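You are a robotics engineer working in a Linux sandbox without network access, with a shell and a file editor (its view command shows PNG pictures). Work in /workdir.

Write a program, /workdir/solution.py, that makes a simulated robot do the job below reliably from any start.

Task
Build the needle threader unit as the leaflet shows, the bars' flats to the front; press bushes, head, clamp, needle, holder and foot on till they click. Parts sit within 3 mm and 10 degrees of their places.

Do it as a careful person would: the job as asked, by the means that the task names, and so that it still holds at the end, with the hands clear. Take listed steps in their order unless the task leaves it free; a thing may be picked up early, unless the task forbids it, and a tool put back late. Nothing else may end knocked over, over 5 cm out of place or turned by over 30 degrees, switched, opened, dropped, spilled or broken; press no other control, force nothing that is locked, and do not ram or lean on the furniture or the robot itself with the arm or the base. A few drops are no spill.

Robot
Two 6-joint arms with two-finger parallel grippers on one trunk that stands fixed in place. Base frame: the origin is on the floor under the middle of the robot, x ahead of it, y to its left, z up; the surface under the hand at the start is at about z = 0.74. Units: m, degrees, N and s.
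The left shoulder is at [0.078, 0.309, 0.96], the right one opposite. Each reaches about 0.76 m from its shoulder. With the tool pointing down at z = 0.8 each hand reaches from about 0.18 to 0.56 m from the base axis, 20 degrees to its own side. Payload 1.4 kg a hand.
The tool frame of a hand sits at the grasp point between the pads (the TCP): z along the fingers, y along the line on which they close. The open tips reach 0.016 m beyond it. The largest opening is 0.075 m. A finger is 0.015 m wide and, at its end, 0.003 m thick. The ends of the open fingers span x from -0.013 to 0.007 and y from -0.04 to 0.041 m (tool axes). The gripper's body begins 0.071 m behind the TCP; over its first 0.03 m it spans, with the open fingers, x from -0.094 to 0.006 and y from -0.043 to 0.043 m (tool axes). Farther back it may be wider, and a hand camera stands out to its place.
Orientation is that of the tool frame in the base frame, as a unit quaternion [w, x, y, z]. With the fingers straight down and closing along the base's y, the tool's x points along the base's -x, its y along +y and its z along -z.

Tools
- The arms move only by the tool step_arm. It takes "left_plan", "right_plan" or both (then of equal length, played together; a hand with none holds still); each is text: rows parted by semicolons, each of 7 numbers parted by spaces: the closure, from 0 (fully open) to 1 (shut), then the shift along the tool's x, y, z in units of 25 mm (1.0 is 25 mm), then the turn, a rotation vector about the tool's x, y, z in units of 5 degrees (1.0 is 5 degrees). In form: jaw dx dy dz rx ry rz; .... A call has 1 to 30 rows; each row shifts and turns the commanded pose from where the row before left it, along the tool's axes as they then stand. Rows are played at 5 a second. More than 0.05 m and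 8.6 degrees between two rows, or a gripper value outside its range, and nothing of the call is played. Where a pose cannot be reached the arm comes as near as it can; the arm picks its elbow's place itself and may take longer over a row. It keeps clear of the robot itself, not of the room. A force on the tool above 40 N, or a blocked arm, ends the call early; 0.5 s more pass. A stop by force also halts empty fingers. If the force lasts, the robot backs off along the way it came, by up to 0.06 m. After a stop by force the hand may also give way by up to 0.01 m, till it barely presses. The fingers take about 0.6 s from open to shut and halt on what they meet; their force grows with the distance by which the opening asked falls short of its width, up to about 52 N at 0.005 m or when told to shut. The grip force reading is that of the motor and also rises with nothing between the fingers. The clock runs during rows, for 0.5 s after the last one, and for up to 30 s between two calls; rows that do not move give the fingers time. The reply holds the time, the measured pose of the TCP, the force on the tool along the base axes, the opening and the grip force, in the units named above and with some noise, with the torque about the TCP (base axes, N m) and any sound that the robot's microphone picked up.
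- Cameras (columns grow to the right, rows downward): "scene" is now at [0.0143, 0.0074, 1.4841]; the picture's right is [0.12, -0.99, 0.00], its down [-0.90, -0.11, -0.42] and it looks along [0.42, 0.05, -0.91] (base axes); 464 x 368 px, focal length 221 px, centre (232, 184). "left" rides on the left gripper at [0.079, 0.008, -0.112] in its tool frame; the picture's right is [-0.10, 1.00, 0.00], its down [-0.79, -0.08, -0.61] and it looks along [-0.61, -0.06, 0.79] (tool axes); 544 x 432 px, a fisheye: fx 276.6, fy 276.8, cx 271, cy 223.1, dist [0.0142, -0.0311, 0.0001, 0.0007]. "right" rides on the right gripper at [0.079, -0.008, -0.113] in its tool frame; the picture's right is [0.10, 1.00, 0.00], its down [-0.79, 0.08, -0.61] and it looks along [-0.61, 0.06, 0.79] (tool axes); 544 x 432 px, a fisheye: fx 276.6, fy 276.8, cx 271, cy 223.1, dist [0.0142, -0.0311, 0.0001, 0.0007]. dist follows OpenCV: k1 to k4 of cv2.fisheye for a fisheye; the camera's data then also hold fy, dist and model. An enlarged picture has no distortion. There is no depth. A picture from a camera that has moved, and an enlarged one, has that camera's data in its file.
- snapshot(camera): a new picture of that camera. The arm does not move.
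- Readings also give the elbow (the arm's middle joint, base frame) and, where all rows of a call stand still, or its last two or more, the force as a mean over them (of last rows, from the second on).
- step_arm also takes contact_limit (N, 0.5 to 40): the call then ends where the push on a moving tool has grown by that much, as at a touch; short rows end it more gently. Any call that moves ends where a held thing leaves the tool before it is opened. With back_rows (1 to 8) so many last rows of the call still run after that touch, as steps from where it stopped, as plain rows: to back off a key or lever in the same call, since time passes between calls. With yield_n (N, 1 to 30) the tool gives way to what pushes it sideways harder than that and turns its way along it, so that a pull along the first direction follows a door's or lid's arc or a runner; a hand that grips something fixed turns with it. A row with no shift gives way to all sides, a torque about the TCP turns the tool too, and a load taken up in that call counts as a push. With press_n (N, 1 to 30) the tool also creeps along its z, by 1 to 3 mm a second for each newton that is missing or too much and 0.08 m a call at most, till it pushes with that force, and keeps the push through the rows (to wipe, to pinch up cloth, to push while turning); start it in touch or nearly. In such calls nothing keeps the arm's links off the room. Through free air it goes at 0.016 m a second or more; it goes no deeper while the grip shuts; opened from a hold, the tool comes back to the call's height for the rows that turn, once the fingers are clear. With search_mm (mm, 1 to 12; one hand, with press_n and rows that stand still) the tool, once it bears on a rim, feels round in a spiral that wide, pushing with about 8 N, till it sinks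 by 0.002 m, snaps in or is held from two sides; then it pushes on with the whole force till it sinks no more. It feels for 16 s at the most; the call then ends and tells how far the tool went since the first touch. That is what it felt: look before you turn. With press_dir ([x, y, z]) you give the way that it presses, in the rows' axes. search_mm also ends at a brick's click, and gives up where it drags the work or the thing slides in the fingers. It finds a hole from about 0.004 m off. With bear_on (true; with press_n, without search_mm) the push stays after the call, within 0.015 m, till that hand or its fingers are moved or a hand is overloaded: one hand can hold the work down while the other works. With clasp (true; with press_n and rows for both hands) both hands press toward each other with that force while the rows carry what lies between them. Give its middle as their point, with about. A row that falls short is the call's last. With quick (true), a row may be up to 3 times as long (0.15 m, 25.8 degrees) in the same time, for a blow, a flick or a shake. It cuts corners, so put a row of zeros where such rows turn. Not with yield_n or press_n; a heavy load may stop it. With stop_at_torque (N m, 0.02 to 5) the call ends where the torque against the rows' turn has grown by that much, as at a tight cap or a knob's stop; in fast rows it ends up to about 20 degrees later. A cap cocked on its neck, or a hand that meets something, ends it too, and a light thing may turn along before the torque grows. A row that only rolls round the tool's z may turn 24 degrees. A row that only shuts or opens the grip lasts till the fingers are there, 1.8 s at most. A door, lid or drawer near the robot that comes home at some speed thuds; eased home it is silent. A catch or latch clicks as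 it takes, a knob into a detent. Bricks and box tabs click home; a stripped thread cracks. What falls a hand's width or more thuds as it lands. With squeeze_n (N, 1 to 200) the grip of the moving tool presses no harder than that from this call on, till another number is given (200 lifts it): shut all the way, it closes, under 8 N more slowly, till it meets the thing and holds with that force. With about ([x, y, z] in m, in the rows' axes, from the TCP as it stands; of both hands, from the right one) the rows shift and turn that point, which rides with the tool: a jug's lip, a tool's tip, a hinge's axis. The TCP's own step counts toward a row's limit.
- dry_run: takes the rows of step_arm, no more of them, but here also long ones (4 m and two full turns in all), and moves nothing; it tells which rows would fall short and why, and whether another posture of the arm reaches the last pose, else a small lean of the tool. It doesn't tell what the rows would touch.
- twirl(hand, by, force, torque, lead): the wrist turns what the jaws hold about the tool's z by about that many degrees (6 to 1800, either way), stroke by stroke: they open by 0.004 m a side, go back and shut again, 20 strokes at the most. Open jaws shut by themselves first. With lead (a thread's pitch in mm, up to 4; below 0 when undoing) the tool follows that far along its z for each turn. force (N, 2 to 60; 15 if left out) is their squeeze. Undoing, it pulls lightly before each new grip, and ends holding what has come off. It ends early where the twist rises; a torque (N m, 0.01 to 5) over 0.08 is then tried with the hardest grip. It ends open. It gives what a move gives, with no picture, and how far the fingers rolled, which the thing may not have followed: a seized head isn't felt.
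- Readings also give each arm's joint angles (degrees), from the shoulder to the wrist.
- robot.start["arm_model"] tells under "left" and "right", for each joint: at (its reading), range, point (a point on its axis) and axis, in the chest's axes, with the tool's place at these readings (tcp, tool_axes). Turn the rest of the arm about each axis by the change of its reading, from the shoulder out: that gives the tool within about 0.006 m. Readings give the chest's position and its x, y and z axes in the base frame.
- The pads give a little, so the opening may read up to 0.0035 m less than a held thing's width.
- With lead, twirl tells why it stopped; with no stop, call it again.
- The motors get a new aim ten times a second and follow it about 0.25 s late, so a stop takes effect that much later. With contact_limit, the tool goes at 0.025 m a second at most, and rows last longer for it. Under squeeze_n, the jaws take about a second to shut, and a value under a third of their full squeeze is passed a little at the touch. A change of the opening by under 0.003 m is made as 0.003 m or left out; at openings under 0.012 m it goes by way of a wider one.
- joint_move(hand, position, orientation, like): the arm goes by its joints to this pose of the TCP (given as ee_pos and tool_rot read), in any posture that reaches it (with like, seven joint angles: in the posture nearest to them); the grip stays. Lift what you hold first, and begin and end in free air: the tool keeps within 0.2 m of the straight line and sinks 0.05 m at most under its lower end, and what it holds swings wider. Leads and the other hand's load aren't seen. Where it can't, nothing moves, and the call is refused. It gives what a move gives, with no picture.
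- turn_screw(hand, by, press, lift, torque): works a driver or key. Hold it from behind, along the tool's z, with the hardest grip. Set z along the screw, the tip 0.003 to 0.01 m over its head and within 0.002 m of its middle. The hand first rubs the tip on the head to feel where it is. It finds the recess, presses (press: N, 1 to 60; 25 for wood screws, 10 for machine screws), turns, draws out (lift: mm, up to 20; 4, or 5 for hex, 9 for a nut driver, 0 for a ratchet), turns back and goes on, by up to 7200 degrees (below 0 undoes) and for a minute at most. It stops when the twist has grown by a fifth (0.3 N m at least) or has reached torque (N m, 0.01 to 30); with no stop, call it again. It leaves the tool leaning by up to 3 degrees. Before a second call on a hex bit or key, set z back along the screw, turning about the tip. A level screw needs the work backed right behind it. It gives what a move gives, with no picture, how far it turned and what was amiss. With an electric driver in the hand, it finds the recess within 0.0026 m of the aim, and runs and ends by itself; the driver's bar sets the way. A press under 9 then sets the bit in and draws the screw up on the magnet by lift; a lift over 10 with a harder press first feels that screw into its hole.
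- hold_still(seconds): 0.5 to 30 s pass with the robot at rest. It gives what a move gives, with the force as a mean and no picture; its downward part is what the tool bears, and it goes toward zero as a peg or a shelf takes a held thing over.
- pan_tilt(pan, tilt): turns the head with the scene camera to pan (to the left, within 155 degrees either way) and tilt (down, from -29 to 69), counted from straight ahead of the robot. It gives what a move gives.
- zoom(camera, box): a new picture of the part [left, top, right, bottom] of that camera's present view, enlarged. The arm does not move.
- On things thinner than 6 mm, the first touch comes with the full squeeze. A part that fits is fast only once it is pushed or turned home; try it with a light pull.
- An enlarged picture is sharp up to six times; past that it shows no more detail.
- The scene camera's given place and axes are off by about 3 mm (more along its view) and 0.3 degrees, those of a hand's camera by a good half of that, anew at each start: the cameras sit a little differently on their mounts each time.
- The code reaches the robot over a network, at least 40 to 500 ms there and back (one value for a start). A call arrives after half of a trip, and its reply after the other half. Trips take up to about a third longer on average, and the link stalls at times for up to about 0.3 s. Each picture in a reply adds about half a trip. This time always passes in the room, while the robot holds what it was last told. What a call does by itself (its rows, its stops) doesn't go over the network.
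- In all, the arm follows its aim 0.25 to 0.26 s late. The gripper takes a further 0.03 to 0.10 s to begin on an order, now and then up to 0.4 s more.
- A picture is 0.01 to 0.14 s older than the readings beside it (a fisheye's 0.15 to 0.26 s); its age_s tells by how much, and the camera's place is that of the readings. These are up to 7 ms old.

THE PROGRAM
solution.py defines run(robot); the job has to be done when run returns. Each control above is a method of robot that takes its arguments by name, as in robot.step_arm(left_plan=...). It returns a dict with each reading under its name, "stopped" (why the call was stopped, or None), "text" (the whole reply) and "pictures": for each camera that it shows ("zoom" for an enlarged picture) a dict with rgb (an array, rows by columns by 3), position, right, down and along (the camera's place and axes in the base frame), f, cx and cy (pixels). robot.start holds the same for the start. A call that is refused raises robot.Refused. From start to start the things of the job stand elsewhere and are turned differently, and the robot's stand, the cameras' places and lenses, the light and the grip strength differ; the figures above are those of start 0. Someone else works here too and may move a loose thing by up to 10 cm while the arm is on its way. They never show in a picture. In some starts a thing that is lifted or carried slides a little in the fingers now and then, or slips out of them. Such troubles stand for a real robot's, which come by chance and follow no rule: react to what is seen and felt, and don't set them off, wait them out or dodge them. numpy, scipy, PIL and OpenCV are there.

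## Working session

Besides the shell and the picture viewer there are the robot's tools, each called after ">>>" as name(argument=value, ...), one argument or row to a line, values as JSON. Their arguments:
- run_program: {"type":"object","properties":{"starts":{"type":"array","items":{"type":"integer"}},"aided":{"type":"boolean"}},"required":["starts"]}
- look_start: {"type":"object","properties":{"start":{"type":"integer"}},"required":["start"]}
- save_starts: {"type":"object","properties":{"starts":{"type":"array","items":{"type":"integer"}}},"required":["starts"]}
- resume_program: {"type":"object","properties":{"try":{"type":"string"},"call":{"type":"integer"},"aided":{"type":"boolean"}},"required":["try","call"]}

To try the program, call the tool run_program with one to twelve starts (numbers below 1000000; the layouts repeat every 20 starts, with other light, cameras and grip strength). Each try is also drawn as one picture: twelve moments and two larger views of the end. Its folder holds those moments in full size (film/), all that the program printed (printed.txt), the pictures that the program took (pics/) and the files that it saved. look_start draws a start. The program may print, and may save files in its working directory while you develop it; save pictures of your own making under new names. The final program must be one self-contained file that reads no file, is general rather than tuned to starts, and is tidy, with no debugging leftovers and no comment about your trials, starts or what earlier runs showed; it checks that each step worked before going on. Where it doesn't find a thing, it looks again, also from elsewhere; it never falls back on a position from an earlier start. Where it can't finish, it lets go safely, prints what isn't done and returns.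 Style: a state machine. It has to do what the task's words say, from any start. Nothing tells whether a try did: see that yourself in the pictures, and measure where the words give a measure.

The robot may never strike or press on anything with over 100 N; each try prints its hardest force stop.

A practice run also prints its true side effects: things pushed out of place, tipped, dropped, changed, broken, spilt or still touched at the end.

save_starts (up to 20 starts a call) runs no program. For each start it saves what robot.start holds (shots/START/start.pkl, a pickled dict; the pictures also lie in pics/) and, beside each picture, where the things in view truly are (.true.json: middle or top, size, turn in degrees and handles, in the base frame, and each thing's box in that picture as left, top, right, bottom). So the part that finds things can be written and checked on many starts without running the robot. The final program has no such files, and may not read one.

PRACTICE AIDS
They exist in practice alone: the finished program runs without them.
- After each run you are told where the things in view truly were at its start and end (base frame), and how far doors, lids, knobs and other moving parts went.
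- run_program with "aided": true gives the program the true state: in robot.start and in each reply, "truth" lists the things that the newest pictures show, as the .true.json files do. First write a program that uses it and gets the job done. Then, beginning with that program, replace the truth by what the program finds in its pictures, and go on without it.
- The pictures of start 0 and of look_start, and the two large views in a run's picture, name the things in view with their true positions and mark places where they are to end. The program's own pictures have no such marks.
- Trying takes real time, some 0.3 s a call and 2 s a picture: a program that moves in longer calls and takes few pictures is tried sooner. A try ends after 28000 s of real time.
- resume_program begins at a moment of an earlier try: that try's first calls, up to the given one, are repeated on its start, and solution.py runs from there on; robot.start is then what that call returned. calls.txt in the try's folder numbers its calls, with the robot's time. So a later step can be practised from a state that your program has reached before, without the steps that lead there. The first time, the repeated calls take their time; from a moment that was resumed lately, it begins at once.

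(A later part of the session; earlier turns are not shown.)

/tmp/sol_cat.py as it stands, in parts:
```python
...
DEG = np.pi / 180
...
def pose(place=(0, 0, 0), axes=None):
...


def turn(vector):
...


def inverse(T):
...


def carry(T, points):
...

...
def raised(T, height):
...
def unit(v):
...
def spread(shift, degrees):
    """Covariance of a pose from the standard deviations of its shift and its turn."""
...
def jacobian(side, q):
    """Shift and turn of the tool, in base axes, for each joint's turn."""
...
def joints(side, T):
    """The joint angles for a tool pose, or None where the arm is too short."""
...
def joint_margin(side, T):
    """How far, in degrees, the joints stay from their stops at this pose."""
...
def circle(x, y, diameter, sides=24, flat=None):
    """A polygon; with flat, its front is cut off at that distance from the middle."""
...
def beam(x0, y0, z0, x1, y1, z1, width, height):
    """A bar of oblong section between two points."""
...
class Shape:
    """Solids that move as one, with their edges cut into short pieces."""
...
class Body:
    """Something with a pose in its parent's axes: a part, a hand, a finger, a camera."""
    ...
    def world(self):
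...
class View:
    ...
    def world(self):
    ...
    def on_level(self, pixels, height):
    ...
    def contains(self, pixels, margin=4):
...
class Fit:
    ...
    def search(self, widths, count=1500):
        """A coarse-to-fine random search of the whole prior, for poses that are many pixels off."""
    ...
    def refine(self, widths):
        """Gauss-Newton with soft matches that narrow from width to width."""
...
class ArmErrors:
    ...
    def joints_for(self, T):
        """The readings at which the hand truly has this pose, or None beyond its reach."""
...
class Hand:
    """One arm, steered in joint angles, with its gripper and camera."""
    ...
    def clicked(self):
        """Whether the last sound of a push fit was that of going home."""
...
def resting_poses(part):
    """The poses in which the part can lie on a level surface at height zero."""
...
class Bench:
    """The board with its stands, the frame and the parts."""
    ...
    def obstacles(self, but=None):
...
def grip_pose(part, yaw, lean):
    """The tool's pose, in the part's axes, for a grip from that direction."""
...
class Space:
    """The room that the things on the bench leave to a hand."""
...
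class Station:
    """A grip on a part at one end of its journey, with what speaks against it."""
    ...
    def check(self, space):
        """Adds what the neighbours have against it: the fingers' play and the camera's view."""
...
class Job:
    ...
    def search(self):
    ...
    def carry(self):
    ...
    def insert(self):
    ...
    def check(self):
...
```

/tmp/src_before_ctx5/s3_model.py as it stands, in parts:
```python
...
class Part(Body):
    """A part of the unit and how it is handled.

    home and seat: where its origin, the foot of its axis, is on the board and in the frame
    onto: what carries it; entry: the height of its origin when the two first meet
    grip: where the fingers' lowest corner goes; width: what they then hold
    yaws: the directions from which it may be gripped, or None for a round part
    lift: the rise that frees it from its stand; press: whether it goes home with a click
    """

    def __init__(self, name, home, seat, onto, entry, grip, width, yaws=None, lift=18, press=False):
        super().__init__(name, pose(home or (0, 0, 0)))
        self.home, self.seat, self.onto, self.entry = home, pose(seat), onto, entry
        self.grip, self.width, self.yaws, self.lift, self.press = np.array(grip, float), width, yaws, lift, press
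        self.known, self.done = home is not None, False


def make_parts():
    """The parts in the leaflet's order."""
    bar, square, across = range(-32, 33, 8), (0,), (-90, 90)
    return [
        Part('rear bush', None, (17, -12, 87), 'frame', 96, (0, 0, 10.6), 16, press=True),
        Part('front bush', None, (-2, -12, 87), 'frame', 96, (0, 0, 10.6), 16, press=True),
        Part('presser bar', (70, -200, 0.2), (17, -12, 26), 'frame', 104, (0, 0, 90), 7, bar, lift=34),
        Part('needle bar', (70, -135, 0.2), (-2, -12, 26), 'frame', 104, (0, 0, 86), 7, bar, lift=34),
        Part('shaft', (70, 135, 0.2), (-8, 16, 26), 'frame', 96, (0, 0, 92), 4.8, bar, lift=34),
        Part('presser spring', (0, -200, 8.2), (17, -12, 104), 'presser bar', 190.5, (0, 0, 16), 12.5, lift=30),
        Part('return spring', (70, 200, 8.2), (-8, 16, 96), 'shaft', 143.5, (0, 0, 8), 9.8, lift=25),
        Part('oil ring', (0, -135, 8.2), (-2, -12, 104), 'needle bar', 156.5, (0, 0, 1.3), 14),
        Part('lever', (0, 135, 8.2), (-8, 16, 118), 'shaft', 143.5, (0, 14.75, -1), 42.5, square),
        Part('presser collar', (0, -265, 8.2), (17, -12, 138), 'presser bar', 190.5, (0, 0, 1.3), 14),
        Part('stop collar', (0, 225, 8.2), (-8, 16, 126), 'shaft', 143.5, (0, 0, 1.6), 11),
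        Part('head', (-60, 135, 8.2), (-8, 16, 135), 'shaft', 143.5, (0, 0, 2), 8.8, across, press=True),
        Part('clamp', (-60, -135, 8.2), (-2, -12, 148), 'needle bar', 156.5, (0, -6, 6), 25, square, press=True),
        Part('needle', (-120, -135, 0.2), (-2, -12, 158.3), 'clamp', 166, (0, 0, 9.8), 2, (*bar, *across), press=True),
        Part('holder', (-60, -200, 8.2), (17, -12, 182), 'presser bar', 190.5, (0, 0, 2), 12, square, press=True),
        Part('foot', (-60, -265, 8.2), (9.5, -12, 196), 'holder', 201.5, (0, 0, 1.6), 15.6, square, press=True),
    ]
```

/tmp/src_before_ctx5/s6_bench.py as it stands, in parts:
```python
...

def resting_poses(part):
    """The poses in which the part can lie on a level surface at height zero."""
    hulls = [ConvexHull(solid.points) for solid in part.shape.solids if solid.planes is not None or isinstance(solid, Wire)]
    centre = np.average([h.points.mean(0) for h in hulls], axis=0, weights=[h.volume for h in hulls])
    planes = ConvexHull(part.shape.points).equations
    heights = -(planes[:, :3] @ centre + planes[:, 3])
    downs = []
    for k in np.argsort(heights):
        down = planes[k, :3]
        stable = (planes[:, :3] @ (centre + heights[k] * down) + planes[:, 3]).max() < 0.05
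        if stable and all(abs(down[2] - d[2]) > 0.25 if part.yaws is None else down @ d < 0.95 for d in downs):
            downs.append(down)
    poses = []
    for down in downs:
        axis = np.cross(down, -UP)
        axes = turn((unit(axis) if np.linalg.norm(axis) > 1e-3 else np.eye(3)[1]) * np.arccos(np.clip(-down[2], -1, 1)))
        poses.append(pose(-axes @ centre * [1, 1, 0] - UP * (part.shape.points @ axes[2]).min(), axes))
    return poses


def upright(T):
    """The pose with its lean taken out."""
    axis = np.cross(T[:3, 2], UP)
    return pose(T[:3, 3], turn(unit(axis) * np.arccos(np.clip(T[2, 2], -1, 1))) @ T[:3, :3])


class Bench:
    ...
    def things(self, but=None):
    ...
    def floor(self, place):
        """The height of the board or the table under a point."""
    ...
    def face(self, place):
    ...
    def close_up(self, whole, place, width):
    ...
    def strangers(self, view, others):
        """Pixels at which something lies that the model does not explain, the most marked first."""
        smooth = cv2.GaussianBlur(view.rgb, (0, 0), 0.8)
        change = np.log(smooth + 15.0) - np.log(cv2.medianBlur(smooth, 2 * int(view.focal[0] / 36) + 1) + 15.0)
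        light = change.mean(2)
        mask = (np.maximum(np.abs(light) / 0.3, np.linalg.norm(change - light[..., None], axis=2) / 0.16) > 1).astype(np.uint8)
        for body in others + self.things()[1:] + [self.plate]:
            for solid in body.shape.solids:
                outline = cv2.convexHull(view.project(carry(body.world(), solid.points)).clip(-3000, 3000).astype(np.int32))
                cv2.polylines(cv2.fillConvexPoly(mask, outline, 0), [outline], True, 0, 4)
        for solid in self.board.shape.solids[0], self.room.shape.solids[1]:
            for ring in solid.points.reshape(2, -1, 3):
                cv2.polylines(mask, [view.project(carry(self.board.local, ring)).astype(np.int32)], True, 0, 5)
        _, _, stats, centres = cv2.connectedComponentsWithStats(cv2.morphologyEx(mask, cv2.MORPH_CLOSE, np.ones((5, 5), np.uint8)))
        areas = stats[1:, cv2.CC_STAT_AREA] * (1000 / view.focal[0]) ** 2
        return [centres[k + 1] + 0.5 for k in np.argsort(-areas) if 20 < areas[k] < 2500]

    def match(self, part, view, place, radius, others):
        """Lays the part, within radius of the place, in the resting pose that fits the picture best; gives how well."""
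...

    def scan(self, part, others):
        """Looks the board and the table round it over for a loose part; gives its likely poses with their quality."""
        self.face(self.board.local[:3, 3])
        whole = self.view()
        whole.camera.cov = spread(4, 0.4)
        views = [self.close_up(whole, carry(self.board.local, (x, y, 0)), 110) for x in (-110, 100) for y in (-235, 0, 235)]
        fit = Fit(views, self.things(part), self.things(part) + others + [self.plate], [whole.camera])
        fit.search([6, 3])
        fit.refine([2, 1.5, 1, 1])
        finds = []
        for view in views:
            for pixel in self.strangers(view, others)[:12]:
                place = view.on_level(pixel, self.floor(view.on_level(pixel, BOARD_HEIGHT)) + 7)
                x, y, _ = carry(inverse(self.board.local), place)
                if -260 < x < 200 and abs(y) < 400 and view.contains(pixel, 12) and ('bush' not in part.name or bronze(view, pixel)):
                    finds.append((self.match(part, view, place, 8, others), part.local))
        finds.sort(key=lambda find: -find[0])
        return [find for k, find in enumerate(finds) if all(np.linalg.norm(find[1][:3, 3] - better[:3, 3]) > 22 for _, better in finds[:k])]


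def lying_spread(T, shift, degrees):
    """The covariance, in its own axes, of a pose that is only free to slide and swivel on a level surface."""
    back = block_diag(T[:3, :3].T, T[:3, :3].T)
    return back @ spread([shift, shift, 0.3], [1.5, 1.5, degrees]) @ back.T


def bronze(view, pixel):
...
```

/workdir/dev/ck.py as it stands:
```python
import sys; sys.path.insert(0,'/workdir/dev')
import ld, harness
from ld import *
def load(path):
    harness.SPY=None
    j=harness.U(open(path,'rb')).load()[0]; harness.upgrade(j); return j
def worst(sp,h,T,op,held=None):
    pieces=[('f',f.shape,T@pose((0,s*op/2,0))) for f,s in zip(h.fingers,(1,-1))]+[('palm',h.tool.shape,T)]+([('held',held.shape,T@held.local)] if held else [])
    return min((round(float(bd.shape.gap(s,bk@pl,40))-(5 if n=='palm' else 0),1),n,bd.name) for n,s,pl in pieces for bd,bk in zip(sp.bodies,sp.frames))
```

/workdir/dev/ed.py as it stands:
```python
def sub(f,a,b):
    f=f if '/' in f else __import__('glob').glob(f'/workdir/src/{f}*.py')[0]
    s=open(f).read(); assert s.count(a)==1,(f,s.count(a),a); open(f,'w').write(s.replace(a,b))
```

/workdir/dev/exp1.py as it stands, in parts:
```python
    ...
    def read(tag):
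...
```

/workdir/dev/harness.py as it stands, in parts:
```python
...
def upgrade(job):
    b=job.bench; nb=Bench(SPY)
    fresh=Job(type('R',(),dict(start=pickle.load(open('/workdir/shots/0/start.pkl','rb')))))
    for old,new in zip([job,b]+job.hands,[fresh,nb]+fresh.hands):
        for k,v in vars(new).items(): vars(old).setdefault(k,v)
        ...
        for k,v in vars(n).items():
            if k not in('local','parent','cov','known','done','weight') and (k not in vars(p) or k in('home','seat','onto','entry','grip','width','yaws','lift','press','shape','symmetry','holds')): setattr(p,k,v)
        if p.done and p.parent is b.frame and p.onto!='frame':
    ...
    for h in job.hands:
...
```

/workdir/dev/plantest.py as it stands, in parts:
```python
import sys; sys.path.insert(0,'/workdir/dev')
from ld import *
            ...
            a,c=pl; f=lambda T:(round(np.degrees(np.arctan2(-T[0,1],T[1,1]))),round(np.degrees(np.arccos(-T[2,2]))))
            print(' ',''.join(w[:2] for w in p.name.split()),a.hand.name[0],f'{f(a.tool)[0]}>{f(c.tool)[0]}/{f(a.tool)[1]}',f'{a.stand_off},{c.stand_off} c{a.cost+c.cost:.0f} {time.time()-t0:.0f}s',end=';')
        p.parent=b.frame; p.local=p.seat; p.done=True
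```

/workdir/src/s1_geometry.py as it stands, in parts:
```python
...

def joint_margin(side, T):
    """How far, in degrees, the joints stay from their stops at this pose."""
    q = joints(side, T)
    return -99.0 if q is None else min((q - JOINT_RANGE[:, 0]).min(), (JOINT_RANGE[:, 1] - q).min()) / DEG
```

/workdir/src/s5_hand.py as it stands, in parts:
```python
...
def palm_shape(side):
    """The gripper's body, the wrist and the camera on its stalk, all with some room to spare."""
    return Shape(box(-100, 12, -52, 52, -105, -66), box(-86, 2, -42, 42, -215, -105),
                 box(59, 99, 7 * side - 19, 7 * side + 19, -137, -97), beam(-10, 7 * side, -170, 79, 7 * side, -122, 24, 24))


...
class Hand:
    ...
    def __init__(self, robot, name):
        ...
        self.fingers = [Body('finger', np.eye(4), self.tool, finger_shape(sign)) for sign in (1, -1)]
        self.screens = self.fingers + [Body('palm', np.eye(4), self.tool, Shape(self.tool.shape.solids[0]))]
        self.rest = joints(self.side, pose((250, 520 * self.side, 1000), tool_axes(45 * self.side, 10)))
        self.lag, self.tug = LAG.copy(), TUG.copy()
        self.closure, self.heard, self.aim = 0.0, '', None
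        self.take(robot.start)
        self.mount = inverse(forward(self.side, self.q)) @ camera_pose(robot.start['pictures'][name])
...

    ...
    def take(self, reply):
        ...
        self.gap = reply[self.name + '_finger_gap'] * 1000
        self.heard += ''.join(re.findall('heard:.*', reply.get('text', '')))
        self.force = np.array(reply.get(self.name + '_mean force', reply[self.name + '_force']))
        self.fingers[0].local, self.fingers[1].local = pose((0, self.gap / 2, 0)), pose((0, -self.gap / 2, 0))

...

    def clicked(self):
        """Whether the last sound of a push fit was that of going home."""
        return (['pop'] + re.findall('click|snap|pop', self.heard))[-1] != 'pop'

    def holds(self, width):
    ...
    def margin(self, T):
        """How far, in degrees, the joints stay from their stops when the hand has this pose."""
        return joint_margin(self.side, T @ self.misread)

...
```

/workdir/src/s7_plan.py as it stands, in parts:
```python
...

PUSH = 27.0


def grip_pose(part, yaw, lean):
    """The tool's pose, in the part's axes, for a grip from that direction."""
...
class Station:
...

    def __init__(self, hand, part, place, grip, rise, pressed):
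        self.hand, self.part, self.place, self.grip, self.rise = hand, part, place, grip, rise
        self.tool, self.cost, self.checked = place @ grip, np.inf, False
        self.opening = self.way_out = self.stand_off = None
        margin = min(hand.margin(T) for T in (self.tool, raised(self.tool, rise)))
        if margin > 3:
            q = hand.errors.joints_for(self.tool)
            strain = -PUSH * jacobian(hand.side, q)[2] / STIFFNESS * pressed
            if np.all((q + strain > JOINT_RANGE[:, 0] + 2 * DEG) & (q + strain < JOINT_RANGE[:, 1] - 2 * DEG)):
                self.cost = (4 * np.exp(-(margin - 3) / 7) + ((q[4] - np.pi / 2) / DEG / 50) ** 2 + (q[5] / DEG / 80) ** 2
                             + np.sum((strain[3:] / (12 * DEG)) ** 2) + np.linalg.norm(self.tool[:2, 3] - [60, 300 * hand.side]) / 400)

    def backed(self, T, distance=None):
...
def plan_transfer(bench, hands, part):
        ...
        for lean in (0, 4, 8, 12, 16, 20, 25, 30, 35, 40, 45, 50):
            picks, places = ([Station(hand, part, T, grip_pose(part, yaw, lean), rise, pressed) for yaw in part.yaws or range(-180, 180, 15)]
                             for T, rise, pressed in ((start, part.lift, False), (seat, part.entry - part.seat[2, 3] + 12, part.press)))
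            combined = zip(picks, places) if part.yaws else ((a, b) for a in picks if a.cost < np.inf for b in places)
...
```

```bash
cd /workdir; cat > /tmp/e2.py <<'E'
import sys; sys.path.insert(0,'/workdir/dev')
from ed import sub
sub('s1','''def joint_margin(side, T):
    """How far, in degrees, the joints stay from their stops at this pose."""
    q = joints(side, T)
''','''def joint_margin(q):
    """How far, in degrees, the joints stay from their stops; q may be None for a pose beyond reach."""
''')
sub('s5','''joint_margin(self.side, T @ self.misread)''','''joint_margin(joints(self.side, T @ self.misread))''')
sub('s7','''    def __init__(self, hand, part, place, grip, rise, pressed):
        self.hand, self.part, self.place, self.grip, self.rise = hand, part, place, grip, rise
        self.tool, self.cost, self.checked = place @ grip, np.inf, False
        self.opening = self.way_out = self.stand_off = None
        margin = min(hand.margin(T) for T in (self.tool, raised(self.tool, rise)))
        if margin > 3:
            q = hand.errors.joints_for(self.tool)
            strain = -PUSH * jacobian(hand.side, q)[2] / STIFFNESS * pressed
            if np.all((q + strain > JOINT_RANGE[:, 0] + 2 * DEG) & (q + strain < JOINT_RANGE[:, 1] - 2 * DEG)):
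                self.cost = (4 * np.exp(-(margin - 3) / 7) + ((q[4] - np.pi / 2) / DEG / 50) ** 2 + (q[5] / DEG / 80) ** 2
                             + np.sum((strain[3:] / (12 * DEG)) ** 2) + np.linalg.norm(self.tool[:2, 3] - [60, 300 * hand.side]) / 400)
''','''    def __init__(self, hand, part, place, grip, rise, fitting=False):
        self.hand, self.part, self.place, self.grip, self.rise = hand, part, place, grip, rise
        self.tool, self.cost, self.checked = place @ grip, np.inf, False
        self.opening = self.way_out = self.stand_off = None
        if hand.margin(self.tool) < 0:
            return
        q, high = (hand.errors.joints_for(T) for T in (self.tool, raised(self.tool, rise)))
        margin = min(joint_margin(q), joint_margin(high))
        if margin > 3:
            strain = -(part.press + 3) * jacobian(hand.side, q)[2] / STIFFNESS * bool(fitting and part.press)
            stretch = np.exp((45 * DEG - min(q[2], high[2])) / (12 * DEG))
            if joint_margin(q + strain) > 2:
                self.cost = (4 * np.exp(-(margin - 3) / 7) + (10 if fitting else 2) * stretch + ((q[4] - np.pi / 2) / DEG / 50) ** 2 + (q[5] / DEG / 80) ** 2
                             + np.sum((strain[3:] / (12 * DEG)) ** 2) + np.linalg.norm(self.tool[:2, 3] - [60, 300 * hand.side]) / 400)
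''')
sub('s7','''PUSH = 27.0


''','''
''')
sub('s7','''grip_pose(part, yaw, lean), rise, pressed) for''','''grip_pose(part, yaw, lean), rise, fitting) for''')
sub('s7','''for T, rise, pressed in ((start, part.lift, False), (seat, part.entry - part.seat[2, 3] + 12, part.press)))''','''for T, rise, fitting in ((start, part.lift, False), (seat, part.gate + 12, True)))''')
sub('s3','''    lift: the rise that frees it from its stand; press: whether it goes home with a click
''','''    lift: the rise that frees it from its stand; press: the push (N) that sends it home with a click, if any
''')
sub('s3','''lift=18, press=False):''','''lift=18, press=0):''')
sub('s3','''self.home, self.seat, self.onto, self.entry = home, pose(seat), onto, entry''','''self.home, self.seat, self.onto, self.gate = home, pose(seat), onto, entry - seat[2]''')
s=open('/workdir/src/s3_model.py').read().split('\n')
for i,l in enumerate(s):
    if 'press=True' in l: s[i]=l.replace('press=True','press=%d'%(27 if 'bush' in l else 17 if "Part('needle'" in l else 23))
open('/workdir/src/s3_model.py','w').write('\n'.join(s))
sub('/workdir/dev/plantest.py',"""f'{a.stand_off},{c.stand_off} c{a.cost+c.cost:.0f} {time.time()-t0:.0f}s'""","""'e%.0f,%.0f c%.0f'%(*[a.hand.errors.joints_for(s.tool)[2]/DEG for s in pl],a.cost+c.cost)""")
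sub('/workdir/dev/harness.py',"""'onto','entry',""","""'onto','gate',""")
E
python3 /tmp/e2.py; (python3 dev/plantest.py 4 18 13 > /tmp/p1.txt &  python3 dev/plantest.py 8 19 11 > /tmp/p2.txt; wait); cat /tmp/p1.txt /tmp/p2.txt
```

```text
layout 4 [500. 105. 753.] [array([550. , 357. , 753.2]), array([403. ,   9. , 753.2])]
  rebu l 0>-30/25 e87,76 c6;  frbu l -45>-15/25 e102,82 c5;  prba l -32>-32/50 e63,112 c5;  neba l -32>-32/45 e72,111 c4;  sh l -8>-8/35 e90,100 c5;  prsp l -45>0/40 e74,94 c9;  resp l 0>-90/35 e97,77 c9;  oiri l -30>0/35 e82,94 c6;  le l 0>0/35 e117,101 c5;  prco l -45>-15/40 e50,95 c9;  stco l 0>-45/30 e111,90 c4;  he l -90>-90/30 e104,69 c9;  cl l 0>0/30 e82,78 c7;  ne l -32>-32/30 e105,80 c5;  ho l 0>0/35 e68,76 c8;  fo l 0>0/45 e52,91 c12;
layout 18 [500. 105. 753.] [array([580. ,  19. , 753.2]), array([328. ,  66. , 753.2])]
  rear bush NONE;  frbu l -45>-15/25 e129,82 c5;  prba l -32>-32/50 e63,112 c5;  neba l -32>-32/45 e72,111 c4;  sh l -8>-8/35 e90,100 c5;  prsp l -45>0/40 e74,94 c8;  resp l 0>-90/35 e97,77 c9;  oiri l -30>0/35 e82,94 c6;  le l 0>0/35 e117,101 c5;  prco l -45>-15/40 e50,95 c9;  stco l 0>-45/30 e111,90 c4;  he l -90>-90/30 e104,69 c9;  cl l 0>0/30 e82,78 c7;  ne l -32>-32/30 e105,80 c5;  ho l 0>0/35 e68,76 c8;  fo l 0>0/45 e52,91 c12;
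layout 13 [350. 105. 753.] [array([507. , 235. , 740.2]), array([409. ,   3. , 753.2])]
  rebu l -15>-30/25 e102,117 c4;  frbu l 0>15/50 e118,130 c9;  prba l -24>-24/40 e87,132 c4;  neba l -16>-16/40 e101,134 c4;  sh l -8>-8/35 e131,132 c4;  prsp l -60>-15/20 e79,107 c6;  resp l 0>-90/35 e139,122 c6;  oiri l -45>0/35 e118,126 c5;  le l 0>0/35 e155,132 c5;  prco l -60>-15/30 e76,116 c5;  stco l 0>-45/25 e145,121 c3;  he l -90>-90/30 e144,114 c6;  cl l 0>0/12 e96,95 c5;  ne l -90>-90/20 e117,99 c4;  ho l 0>0/8 e74,81 c6;  foot NONE;
layout 8 [500.   5. 753.] [array([394. ,  79. , 753.2]), array([0., 0., 0.])]
  rebu r 45>30/35 e99,78 c7;  front bush NONE;  prba r 24>24/45 e102,93 c5;  neba r 24>24/45 e98,98 c4;  sh l -8>-8/40 e90,90 c6;  prsp r 15>0/50 e131,90 c9;  resp l -15>-90/45 e107,76 c9;  oiri r 15>15/40 e115,89 c5;  le l 0>0/35 e110,83 c6;  prco r 0>15/40 e123,79 c8;  stco l -15>-45/35 e116,84 c5;  he l -90>-90/40 e106,66 c10;  cl r 0>0/40 e128,78 c7;  ne r 32>32/35 e138,74 c6;  ho r 0>0/45 e140,73 c8;  fo r 0>0/45 e144,73 c9;
layout 19 [500. 155. 753.] [array([617. , 342. , 753.2]), array([347. , 312. , 753.2])]
  rebu l -15>-15/30 e67,91 c6;  frbu l 0>-15/20 e140,81 c4;  prba l -32>-32/45 e67,110 c5;  neba l -16>-16/40 e72,110 c4;  sh l -8>-8/35 e91,106 c5;  prsp l -45>0/35 e78,94 c8;  resp l 0>-90/35 e96,79 c9;  oiri l -30>0/35 e93,102 c5;  le l 0>0/35 e118,106 c5;  prco l -45>-15/40 e70,101 c7;  stco l 15>-45/30 e110,94 c4;  he l -90>-90/30 e102,72 c9;  cl l 0>0/25 e89,78 c6;  ne l -32>-32/30 e116,86 c5;  ho l 0>0/30 e79,75 c7;  fo l 0>0/35 e62,83 c9;
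layout 11 [350. 155. 753.] [array([386. , 278. , 753.2]), array([231. , 145. , 753.2])]
  rebu l 15>0/30 e140,126 c5;  frbu l -75>-15/16 e148,117 c3;  prba l -32>-32/30 e86,126 c4;  neba l -16>-16/40 e112,141 c3;  sh l 8>8/25 e120,126 c5;  prsp l -45>-15/20 e94,114 c6;  resp l 15>-90/35 e138,123 c7;  oiri l -45>0/35 e128,134 c5;  le l 0>0/35 e156,138 c5;  prco l -60>-15/30 e92,122 c5;  stco l 15>-45/25 e142,126 c3;  he l -90>-90/30 e141,117 c7;  cl l 0>0/12 e109,103 c4;  ne l -90>-90/20 e129,104 c4;  ho l 0>0/8 e90,89 c5;  fo l 0>0/8 e68,88 c6;
```

```bash
cd /workdir; cat > dev/setup.py <<'E'
import sys; sys.path.insert(0,'/workdir/dev')
from ld import *
from ck import worst
class R: pass
def setup(no,upto=0):
    r=R(); r.start=pickle.load(open(f'/workdir/shots/{no}/start.pkl','rb'))
    th=json.load(open(f'/workdir/shots/{no}/pics/000_scene.true.json'))['things']
    b=Bench(r); H=[Hand(r,'left'),Hand(r,'right')]
    sh=[t for t in th if t['name']=='threader shaft'][0]
    b.board.local=pose(np.r_[np.array(sh['centre'][:2])*1000-[70,135],753])
    bs=[t for t in th if t['name']=='bronze bush']
    for p,t in zip(b.parts,bs):
        p.parent=None; p.local=pose(np.r_[np.array(t['centre'][:2])*1000,t['foot_top_z'][0]*1000+.2]); p.known=True
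    for p in b.parts[:upto]: p.parent=b.frame; p.local=p.seat; p.done=True; p.known=True
    return b,H
E
cat > /tmp/t7.py <<'E'
import sys; sys.path.insert(0,'/workdir/dev')
from setup import *
b,H=setup(13,15); p=b.parts[15]; sp=Space(b.obstacles(p))
for h in H:
    for lean in (-16,-8,0,8,16,25,35,45,55):
        out=[]
        for T,rise,f in((p.world(),p.lift,False),(b.frame.world()@p.seat,p.gate+12,True)):
            s=Station(h,p,T,grip_pose(p,0,lean),rise,f); q=joints(h.side,s.tool); c=s.cost
            if c<np.inf: s.check(sp)
            out+=[None if q is None else (q/DEG).round(0),round(c,1),round(s.cost,1),worst(sp,h,s.tool,p.width+7)]
        print(h.name[0],lean,*out)
E
python3 /tmp/t7.py | sed 's/  */ /g'
```

```text
l -16 None inf inf (4.8, 'f', 'stands') [-28. 47. 47. 101. 97. -27.] inf inf (5.3, 'f', 'holder')
l -8 None inf inf (4.8, 'f', 'stands') [-29. 38. 59. 90. 94. -29.] inf inf (5.3, 'f', 'holder')
l 0 None inf inf (4.8, 'f', 'stands') [-31. 30. 70. 80. 90. -31.] 6.8 7.9 (5.3, 'f', 'holder')
l 8 [-61. 70. 40. 66. 83. -61.] inf inf (4.8, 'f', 'stands') [-33. 22. 80. 71. 86. -33.] 2.9 4.5 (5.3, 'f', 'holder')
l 16 [-64. 64. 52. 57. 76. -63.] 4.3 inf (-7.5, 'palm', 'plate') [-35. 16. 89. 62. 81. -34.] 1.8 3.4 (5.3, 'f', 'holder')
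l 25 [-67. 59. 62. 49. 67. -65.] 2.9 inf (-21.3, 'palm', 'plate') [-38. 9. 98. 53. 75. -35.] 1.8 3.4 (5.3, 'f', 'holder')
l 35 [-70. 56. 70. 41. 57. -66.] 2.7 inf (-21.4, 'palm', 'plate') [-41. 2. 109. 42. 68. -36.] 2.5 4.6 (5.3, 'f', 'holder')
l 45 [-73. 55. 76. 33. 47. -67.] 2.9 inf (-20.5, 'palm', 'plate') [-45. -4. 119. 30. 60. -35.] 3.5 5.6 (5.3, 'f', 'holder')
l 55 [-77. 55. 81. 26. 37. -67.] 3.2 inf (-20.4, 'palm', 'plate') [-49. -8. 129. 17. 52. -34.] 4.6 6.7 (5.3, 'f', 'holder')
r -16 [ 24. 38. 108. 49. 84. 23.] 0.8 1.4 (4.8, 'f', 'stands') None inf inf (5.3, 'f', 'holder')
r -8 [ 25. 31. 116. 40. 87. 25.] 0.8 1.4 (4.8, 'f', 'stands') None inf inf (5.3, 'f', 'holder')
r 0 [ 27. 25. 124. 31. 90. 27.] 0.8 1.4 (4.8, 'f', 'stands') None inf inf (5.3, 'f', 'holder')
r 8 [ 29. 19. 132. 22. 94. 29.] 0.8 1.4 (4.8, 'f', 'stands') None inf inf (5.3, 'f', 'holder')
r 16 [ 32. 14. 139. 13. 98. 31.] 0.9 inf (-7.5, 'palm', 'plate') None inf inf (5.3, 'f', 'holder')
r 25 [ 35. 10. 147. 2. 104. 33.] 1.0 inf (-21.3, 'palm', 'plate') [ 56. 47. 41. 77. 110. 53.] inf inf (5.3, 'f', 'holder')
r 35 [ 40. 7. 156. -11. 112. 35.] 1.4 inf (-21.4, 'palm', 'plate') [ 59. 38. 59. 63. 119. 54.] 8.5 10.6 (5.3, 'f', 'holder')
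r 45 [ 46. 8. 163. -27. 120. 36.] 2.4 inf (-20.5, 'palm', 'plate') [ 62. 32. 72. 51. 129. 53.] 5.4 7.5 (5.3, 'f', 'holder')
r 55 [ 52. 16. 170. -47. 130. 36.] 4.3 inf (-20.4, 'palm', 'plate') [ 66. 28. 83. 38. 138. 52.] 5.4 7.5 (5.3, 'f', 'holder')
```

```bash
cd /workdir; cat > /tmp/t8.py <<'E'
import sys; sys.path.insert(0,'/workdir/dev')
from setup import *
b,H=setup(13)
for p in b.parts[1:]:
    t=time.time(); R=resting_poses(p); print(p.name,[(round(np.degrees(np.arccos(np.clip(T[2,2],-1,1)))),round(np.degrees(np.arctan2(T[2,1],T[2,0])))) for T in R],'%.2f'%(time.time()-t))
E
python3 /tmp/t8.py; grep -n "lying\|tilt" runs/028_start105/log.txt | grep -i "true\|MOVED front" | head -3 | cut -c1-150
```

```text
front bush [(180, 180), (75, -38), (90, 172), (0, 0), (135, -53)] 0.00
presser bar [(90, 180), (90, 156), (90, -156), (90, -132), (90, 132), (90, 0), (90, -107), (90, 107), (90, -83), (90, 83), (90, 59), (90, -59), (0, 0), (180, 180)] 0.00
needle bar [(90, 180), (90, -156), (90, 156), (90, 132), (90, -132), (90, 0), (90, 107), (90, -107), (90, -83), (90, 83), (90, 59), (90, -59), (0, 0), (180, 180)] 0.00
shaft [(90, 180), (90, -156), (90, 156), (90, 132), (90, -132), (90, 0), (90, 108), (90, -108), (90, -84), (90, 84), (90, 60), (90, -60), (0, 0), (180, 180)] 0.00
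presser spring [(90, 89), (22, -96), (158, -84)] 0.00
return spring [(90, 89), (27, -87), (153, -93)] 0.00
oil ring [(0, 0), (180, 180), (90, 52)] 0.00
lever [(0, 0), (176, 90), (90, -1), (90, -179), (90, -90), (90, 90)] 0.00
presser collar [(0, 0), (180, 180), (90, -128)] 0.00
stop collar [(0, 0), (180, 180), (90, 112)] 0.00
head [(90, 0), (180, 90), (0, 0), (90, -162), (135, 4), (45, 19), (43, -10), (90, -90)] 0.00
clamp [(90, 0), (90, 180), (180, 180), (90, -90), (0, 0), (37, 90), (135, -90), (45, 117), (45, 63), (90, 90)] 0.00
needle [(91, 97), (91, -8), (91, 142), (91, -68), (91, 67), (91, -128), (91, -38), (91, 22), (91, -158), (91, -97), (91, 172), (0, 0), (180, 180)] 0.00
holder [(90, 90), (90, -90), (0, 0), (53, 0), (156, 180), (61, 45), (61, -45), (49, 180), (90, 180), (122, 0)] 0.00
foot [(180, 180), (0, 0), (74, 92), (74, -92)] 0.00
34:  40   70.9       MOVED front bush [  8.3 277.2   5.3] yaw 67/-113 tilt 0/74 [231. 145. 761.]
36:  41   70.9       true rear bush [-3.2  1.2  4.5] yaw 67/-3 tilt 0/0 
43:  44   77.4       true rear bush [-3.3  1.4  4.6] yaw 67/-3 tilt 0/0 
```

```bash
cd /workdir; for s in 101 110 104; do grep -A2 ' CHECK ' runs/028_start$s/log.txt | grep -E 'fit|true' | sed -E 's/^ *([0-9]+) +[0-9.]+ +//; s/(left|right) \[[^]]*\]//; s/  */ /g; s/, / /g' | awk '/^fit/{printf "\n%s", $0; next}{sub(/^true [a-z ]*/,""); printf " | %s", $0}' | cut -c1-150; done
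```

```text
fit Z all 0.61/1463 part 0.78/168 rear bush [-0.0 -0.0 0.0 -0.1 -0.1 -0.6] | [ 1.2 0.5 -0.9] yaw 112/-61 tilt 0/0 
fit Z all 0.57/1213 part 0.71/163 front bus [-0.1 -0.0 0.1 0.1 -0.2 0.6] | [ 1.3 0.6 -1. ] yaw 86/-29 tilt 0/0 
fit Z all 0.61/1031 part 0.86/177 presser b [0.1 -0.1 -0.0 -0.2 0.3 2.1] | [ 0.2 0.3 -1.6] yaw -1/2 tilt 0/0 
fit Z all 0.76/1177 part 0.85/233 needle ba [-0.0 0.1 0.4 -0.1 -0.5 1.7] presser b [0.1 0.2 -1.5] | [ 2.3 0.4 -2. ] yaw 1/2 tilt 0/1 
fit Z all 0.64/1480 part 0.56/224 shaft [-0.0 -0.1 -0.1 0.1 -0.3 8.9] presser b [0.1 0.0 -3.2] needle ba [0.1 -0.0 1.7] | [ 1.3 0.8 -1.1] yaw -1/9 til
fit Z all 0.58/1664 part 0.36/183 presser s [-0.2 -0.2 0.1 0.1 -0.0 0.1] presser b [0.1 0.1 -0.7] needle ba [0.1 0.0 0.4] shaft [0.1 -0.2 -0.5] | [ 1.
fit Z all 0.55/2193 part 0.34/168 return sp [-0.0 -0.2 0.2 0.1 0.2 -0.8] presser b [0.4 -0.0 3.7] needle ba [-0.0 0.0 -1.4] shaft [0.2 -0.0 -3.9] | [ 
fit Z all 0.53/1847 part 0.60/98 oil ring [0.1 -0.1 0.1 -0.1 -0.0 -0.1] presser b [0.7 -0.0 -0.1] needle ba [0.0 0.0 0.2] shaft [0.4 -0.2 -1.2] | [ 2.
fit Z all 0.50/2002 part 0.51/281 lever [0.3 -0.3 0.6 -4.9 0.6 3.9] presser b [-0.6 0.3 -2.4] needle ba [0.2 0.2 2.7] shaft [-0.0 -0.1 1.0] | [ 2.5 0.
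fit Z all 0.47/2334 part 0.84/91 presser c [0.0 -0.1 0.2 0.1 0.2 -0.0] presser b [-0.0 0.0 1.4] needle ba [-0.2 -0.0 1.7] shaft [-0.4 0.3 2.4] | [ 1.2
fit Z all 0.42/2361 part 0.56/99 stop coll [0.0 -0.1 2.5 -0.5 -2.1 -0.2] presser b [0.1 0.1 -0.7] needle ba [0.2 -0.1 1.0] shaft [-1.0 -0.7 -4.7]
fit Z all 0.48/2473 part 0.44/236 head [0.1 -0.1 -0.4 0.6 1.3 1.3] presser b [0.0 0.0 2.7] needle ba [0.1 -0.1 2.1] shaft [-0.4 -0.4 -4.2] | [ 1.3 0.5
fit Z all 0.48/2148 part 0.65/179 clamp [-0.1 -0.2 0.1 -0.1 0.2 -1.1] presser b [-0.1 0.0 -0.2] needle ba [0.1 0.1 1.3] shaft [-0.1 -0.6 -6.0] | [ 0.9
fit Z all 0.49/2048 part 0.47/36 needle [0.0 -0.0 1.2 -0.1 -0.0 0.0] presser b [0.1 0.0 2.3] needle ba [0.3 0.1 1.3] shaft [-0.3 -0.1 -5.1] | [ 0.8 1.
fit Z all 0.57/1961 part 0.76/147 holder [0.0 -0.0 -0.8 0.4 1.3 -0.3] presser b [-0.1 -0.0 -0.1] needle ba [0.2 0.2 1.7] shaft [-0.1 -0.4 -5.7] | [ 0.

fit Z all 0.55/1374 part 0.78/163 rear bush [-0.0 0.0 0.1 -0.0 -0.1 -1.3] | [1.2 0.2 5.1] yaw 28/-1 tilt 0/0 
fit Z all 0.61/1283 part 0.74/142 front bus [-0.0 0.0 0.1 0.1 -0.1 -0.7] | [1.1 0.3 5.2] yaw 86/-31 tilt 0/0 
fit Z all 0.60/1006 part 0.83/172 presser b [0.0 0.0 0.1 -0.1 0.1 2.9] | [0.4 0.1 4.4] yaw 0/3 tilt 0/0 
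fit Z all 0.75/1172 part 0.82/229 needle ba [0.0 0.1 0.1 -0.1 -0.2 0.9] presser b [0.1 0.1 -0.8] | [0.9 0.1 4.3] yaw 0/1 tilt 0/0 
fit Z all 0.64/1477 part 0.61/225 shaft [0.0 0.1 0.2 0.1 -0.4 8.1] presser b [0.1 0.1 -2.0] needle ba [0.0 -0.1 -0.3] | [1.2 0.2 4.7] yaw -1/8 tilt 0/
fit Z all 0.62/1521 part 0.37/146 presser s [0.4 0.3 -0.2 0.6 0.5 0.2] presser b [-0.1 0.2 -1.5] needle ba [0.1 -0.1 -0.8] shaft [0.0 -0.2 0.5] | [0.4
fit Z all 0.57/2213 part 0.28/161 return sp [-0.0 -0.1 -0.5 0.0 0.8 -0.1] presser b [-0.1 -0.0 2.5] needle ba [-0.0 -0.0 -1.4] shaft [-0.1 -0.6 -2.7] 
fit Z all 0.55/2074 part 0.65/102 oil ring [-0.2 0.5 0.1 -0.2 -0.4 0.3] presser b [-0.1 0.2 2.3] needle ba [0.1 0.1 -0.2] shaft [-0.2 -0.2 0.9] | [1. 
fit Z all 0.56/1989 part 0.54/281 lever [0.2 -0.2 0.6 -4.6 -0.1 4.5] presser b [-0.0 0.1 -1.4] needle ba [0.1 0.1 2.9] shaft [0.0 -0.1 1.6] | [2.4 0.3
fit Z all 0.48/2282 part 0.69/75 presser c [0.1 0.1 0.0 -0.2 0.4 0.2] presser b [0.0 -0.0 -2.1] needle ba [0.1 0.1 -0.5] shaft [-0.1 0.1 1.9]
fit Z all 0.44/2555 part 0.62/91 stop coll [0.1 -0.8 1.4 -1.5 -1.4 -0.9] presser b [-0.0 0.1 -0.8] needle ba [0.1 0.1 -0.6] shaft [-0.8 -0.1 -1.1] | [
fit Z all 0.50/2384 part 0.49/242 head [0.1 -0.0 -0.6 0.4 0.3 -2.0] presser b [-0.1 -0.0 3.0] needle ba [0.0 0.1 -0.2] shaft [-0.3 -0.4 -1.5] | [1.3 0
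fit Z all 0.48/2176 part 0.74/187 clamp [-0.1 -0.0 0.3 -0.0 0.5 -0.6] presser b [0.1 0.0 -0.5] needle ba [0.1 0.1 1.0] shaft [-0.1 -0.6 -6.2] | [ 1. -
fit Z all 0.53/1872 part 0.53/42 needle [0.0 -0.0 0.6 0.1 -0.0 0.0] presser b [0.1 0.1 0.3] needle ba [0.2 0.2 1.8] shaft [-0.0 -0.5 -6.1] | [0.8 0.6 
fit Z all 0.54/1932 part 0.72/143 holder [-0.0 -0.1 -1.0 0.3 0.3 -0.6] presser b [-0.0 0.1 -2.7] needle ba [0.2 0.2 1.5] shaft [0.0 -0.4 -5.6] | [0.6 

fit Z all 0.57/1146 part 0.80/155 rear bush [-0.1 0.0 0.1 -0.1 0.0 -0.3] | [-3.8 1.9 3.5] yaw -30/30 tilt 0/0 
fit Z all 0.62/1176 part 0.74/159 front bus [-0.1 0.0 0.1 0.0 -0.2 0.4] | [-3.8 1.9 3.5] yaw -85/-14 tilt 0/0 
fit Z all 0.60/1168 part 0.83/180 presser b [-0.0 0.1 -0.3 -0.3 0.5 4.4]
fit Z all 0.75/1191 part 0.78/235 needle ba [-0.0 -0.1 -0.1 -0.0 0.0 1.2] presser b [0.0 -0.0 0.6] | [-4.4 1.9 2.9] yaw 0/1 tilt 0/0 
fit Z all 0.69/1607 part 0.65/226 shaft [-0.0 -0.0 0.3 -0.1 -0.5 -1.4] presser b [0.0 0.0 -0.2] needle ba [-0.1 -0.2 0.1] | [-2.9 1.8 3.1] yaw 0/-1 ti
fit Z all 0.61/1547 part 0.38/137 presser s [-0.2 -0.2 0.4 0.4 0.2 -0.0] presser b [0.0 0.1 -0.1] needle ba [0.1 -0.2 -1.4] shaft [0.0 -0.2 0.7] | [-3
fit Z all 0.59/2170 part 0.38/164 return sp [-0.1 -0.4 -2.9 0.0 0.7 0.2] presser b [0.5 0.2 3.4] needle ba [-0.1 -0.0 -1.6] shaft [-0.1 -0.6 -1.8]
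fit Z all 0.56/2229 part 0.70/97 oil ring [0.2 0.3 -0.1 -0.5 -0.3 -0.3] presser b [-0.0 0.4 3.9] needle ba [-0.0 0.1 -0.5] shaft [0.0 -0.5 1.5] | [-4.
fit Z all 0.56/1962 part 0.50/271 lever [0.3 -0.2 0.6 -4.4 -0.0 5.1] presser b [-0.6 0.4 -0.3] needle ba [0.0 -0.1 1.2] shaft [0.0 -0.2 0.6] | [-2.5 2
fit Z all 0.58/1981 part 0.88/48 presser c [0.2 0.2 0.2 -0.3 -0.1 -0.1] presser b [0.1 0.2 0.5] needle ba [0.1 -0.1 0.8] shaft [-0.1 0.0 2.3] | [-3.4 
fit Z all 0.49/2564 part 0.57/95 stop coll [-0.1 -0.1 0.9 -1.9 -1.9 -0.4] presser b [0.0 0.3 0.6] needle ba [0.0 -0.0 -1.8] shaft [-0.2 -0.5 -2.9] | [
fit Z all 0.50/2449 part 0.54/256 head [-0.1 -0.1 -0.3 -0.3 0.1 2.4] presser b [-0.0 0.1 3.4] needle ba [0.0 0.1 -1.9] shaft [-0.3 -0.1 -4.6]
fit Z all 0.51/2132 part 0.71/175 clamp [-0.0 -0.0 0.3 0.2 0.6 0.8] presser b [0.1 0.1 0.6] needle ba [0.1 0.0 -0.2] shaft [0.0 -0.3 -4.9] | [-4. 2.1 
```

```bash
cd /workdir; grep -oh "heard:[^|]*" runs/*/raw.txt runs/*/log.txt 2>/dev/null | sort | uniq -c; grep -h "true lever\|MOVED lever" runs/028_start101/log.txt runs/028_start110/log.txt runs/02[67]*/log.txt | tail -5 | cut -c1-140
```

```text
     12 heard: pop
      4 heard: pop 
     68 heard: snap
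      8 heard: snap 
 582 1012.7       true lever [ 1.1 -0.1  4.9] yaw 0/-0 tilt 0/0 
 583 1012.7       true lever [0.9 0.2 5.1] yaw 0/-0 tilt 0/0 
 589 1021.2       true lever [1.  0.8 5. ] yaw 0/0 tilt 1/1 
 591 1023.1       true lever [1.5 0.9 5.2] yaw 0/-0 tilt 1/1 
 598 1036.8       true lever [2.4 0.3 4.4] yaw 0/6 tilt 8/5 
```

```bash
cd /workdir; cat > /tmp/e3.py <<'E'
import sys,re; sys.path.insert(0,'/workdir/dev')
from ed import sub
# ---- s5
sub('s5','''    def clicked(self):
        """Whether the last sound of a push fit was that of going home."""
        return (['pop'] + re.findall('click|snap|pop', self.heard))[-1] != 'pop'
''','''''')
sub('s5','''        self.heard += ''.join(re.findall('heard:.*', reply.get('text', '')))
''','''        sounds = ''.join(re.findall('heard:.*', reply.get('text', '')))
        self.clicks += len(re.findall('click|snap', sounds)) - sounds.count('pop')
''')
sub('s5','''        self.closure, self.heard, self.aim = 0.0, '', None
''','''        self.closure, self.aim = 0.0, None
        self.clicks = 0     # push fits heard going home, less those heard coming out
''')
sub('s5','''    """The gripper's body, the wrist and the camera on its stalk, all with some room to spare."""
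    return Shape(box(-100, 12, -52, 52, -105, -66), box(-86, 2, -42, 42, -215, -105),
                 box(59, 99, 7 * side - 19, 7 * side + 19, -137, -97), beam(-10, 7 * side, -170, 79, 7 * side, -122, 24, 24))''',
'''    """The gripper's body, the wrist and the camera on its stalk."""
    return Shape(box(-96, 8, -46, 46, -105, -69), box(-83, 0, -39, 39, -215, -105),
                 box(62, 96, 7 * side - 16, 7 * side + 16, -134, -100), beam(-10, 7 * side, -170, 79, 7 * side, -122, 20, 20))''')
sub('s5','''self.screens = self.fingers + [Body('palm', np.eye(4), self.tool, Shape(self.tool.shape.solids[0]))]''','''self.screens = self.fingers + [Body('palm', np.eye(4), self.tool, Shape(box(-100, 12, -52, 52, -105, -66)))]''')
# ---- s6
s=open('/workdir/src/s6_bench.py').read()
a=s.index('def resting_poses'); b=s.index('def upright')
s=s[:a]+'''def resting_poses(part):
    """The poses in which the part can lie on a level surface at height zero."""
    hulls = [ConvexHull(solid.points) for solid in part.shape.solids if solid.planes is not None or isinstance(solid, Wire)]
    centre = np.average([h.points.mean(0) for h in hulls], axis=0, weights=[h.volume for h in hulls])
    points = part.shape.points - centre
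    poses = []
    for down in ConvexHull(points).equations[:, :3]:
        axes = levelling(-down)
        rocked = unit(np.c_[circle(0, 0, 0.2, 8), -np.ones(8)]) @ axes
        stable = (points @ rocked.T).max(0).min() > 0.985 * (points @ down).max() and (points @ rocked.T).max(0).mean() > (points @ down).max()
        if stable and all(abs(down[2] + T[2, 2]) > 0.2 if part.yaws is None else -down @ T[2, :3] < 0.9 for T in poses):
            poses.append(pose(-axes @ centre * [1, 1, 0] - UP * (part.shape.points @ axes[2]).min(), axes))
    return poses


def levelling(direction):
    """The least turn that makes this direction point up."""
    axis = np.cross(direction, UP)
    return turn((unit(axis) if np.linalg.norm(axis) > 1e-6 else np.eye(3)[1]) * np.arccos(np.clip(direction[2], -1, 1)))


'''+s[b:]
s=s.replace('''    axis = np.cross(T[:3, 2], UP)
    return pose(T[:3, 3], turn(unit(axis) * np.arccos(np.clip(T[2, 2], -1, 1))) @ T[:3, :3])
''','''    return pose(T[:3, 3], levelling(T[:3, 2]) @ T[:3, :3])


def tilt(T):
    """The angle, in degrees, between the pose's z and the vertical."""
    return np.arccos(np.clip(T[2, 2], -1, 1)) / DEG
''')
a=s.index('    def scan(self'); b=s.index('def lying_spread')
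s=s[:a]+'''    def patches(self):
        """Places round which enlarged pictures cover the board and the table near it."""
        return carry(self.board.local, [(x, y, 0) for x in (-110, 100) for y in (-235, 0, 235)])

    def overview(self, others):
        """Pictures of all patches from the head."""
        self.face(self.board.local[:3, 3])
        whole = self.view()
        whole.camera.cov = spread(6, 0.4)
        views = [self.close_up(whole, place, 110) for place in self.patches()]
        fit = Fit(views, self.things(), self.things() + others + [self.plate], [whole.camera])
        fit.search([10, 6, 3])
        fit.refine([2, 1.5, 1, 1])
        return views

    def scan(self, part, views, others):
        """The poses at which the pictures may show the loose part, the likeliest first."""
        finds = []
        for view in views:
            for pixel in self.strangers(view, others)[:12]:
                place = view.on_level(pixel, self.floor(view.on_level(pixel, BOARD_HEIGHT)) + 7)
                x, y, _ = carry(inverse(self.board.local), place)
                if -290 < x < 210 and abs(y) < 420 and view.contains(pixel, 12) and ('bush' not in part.name or bronze(view, pixel)):
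                    finds.append((self.match(part, view, place, 8, others) + 0.08 * (tilt(part.local) < 10), part.local))
        places = [place for quality, place in sorted(finds, key=lambda find: -find[0]) if quality > 0.25]
        return [place for k, place in enumerate(places) if all(np.linalg.norm(place[:3, 3] - better[:3, 3]) > 22 for better in places[:k])]


'''+s[b:]
s=s.replace('''        smooth = cv2.GaussianBlur(view.rgb, (0, 0), 0.8)
        change = np.log(smooth + 15.0) - np.log(cv2.medianBlur(smooth, 2 * int(view.focal[0] / 36) + 1) + 15.0)
''','''        scale = view.focal[0] / np.linalg.norm(view.on_level(view.size / 2, BOARD_HEIGHT) - view.world()[:3, 3])
        smooth = cv2.GaussianBlur(view.rgb, (0, 0), 0.8)
        change = np.log(smooth + 15.0) - np.log(cv2.medianBlur(smooth, 2 * int(23 * scale) + 1) + 15.0)
''')
s=s.replace('''* (1000 / view.focal[0]) ** 2
        return [centres[k + 1] + 0.5 for k in np.argsort(-areas) if 20 < areas[k] < 2500]''','''/ scale ** 2
        return [centres[k + 1] + 0.5 for k in np.argsort(-areas) if 14 < areas[k] < 1800]''')
open('/workdir/src/s6_bench.py','w').write(s)
E
python3 /tmp/e3.py; python3 /tmp/t8.py
```

```text
front bush [(75, -158), (90, -172), (0, 0), (135, 172), (180, 180)] 0.02
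presser bar [(90, 0), (90, 156), (90, 59), (90, -132), (90, -59), (90, 107)] 0.01
needle bar [(90, 0), (90, 83), (90, 156), (90, -132), (90, -59)] 0.01
shaft [(90, -156), (90, 108), (90, 156), (90, -108), (90, -60), (90, 0), (90, 60)] 0.01
presser spring [(167, -52), (7, 172), (90, -81)] 0.04
return spring [(34, -76), (90, -87), (168, -40)] 0.03
oil ring [(90, -142), (180, 180), (0, 0)] 0.02
lever [(90, -179), (90, -90), (45, -3), (45, -177), (135, 180), (90, 0), (161, 11), (135, 3), (90, 79), (0, 0), (161, 169)] 0.02
presser collar [(90, 52), (180, 180), (0, 0)] 0.02
stop collar [(45, 158), (90, 157), (135, 22), (0, 0), (180, 180)] 0.02
head [(137, -161), (23, -163), (88, -162), (135, 4), (45, -9), (178, 23), (90, 0), (90, -90)] 0.01
clamp [(37, 90), (51, 129), (51, 51), (90, -124), (90, 0), (90, 180), (135, -90), (45, -90), (90, -90), (90, 90), (90, -56), (0, 0), (180, 180)] 0.02
needle [(90, -128), (90, 97), (90, 37), (90, 68), (90, 128), (90, 157), (90, 7), (90, -53), (90, -158), (91, -22), (90, -83), (0, 0)] 0.02
holder [(89, 136), (154, 156), (89, -136), (141, 108), (152, -135), (53, 0), (49, 180), (45, -90), (45, -45), (90, 180), (122, 0), (90, 90), (61, 45), (90, -90), (45, -135), (0, 0), (45, 90), (45, 135)] 0.01
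foot [(74, 92), (74, -92), (179, 135), (53, 180), (0, 0)] 0.00
```

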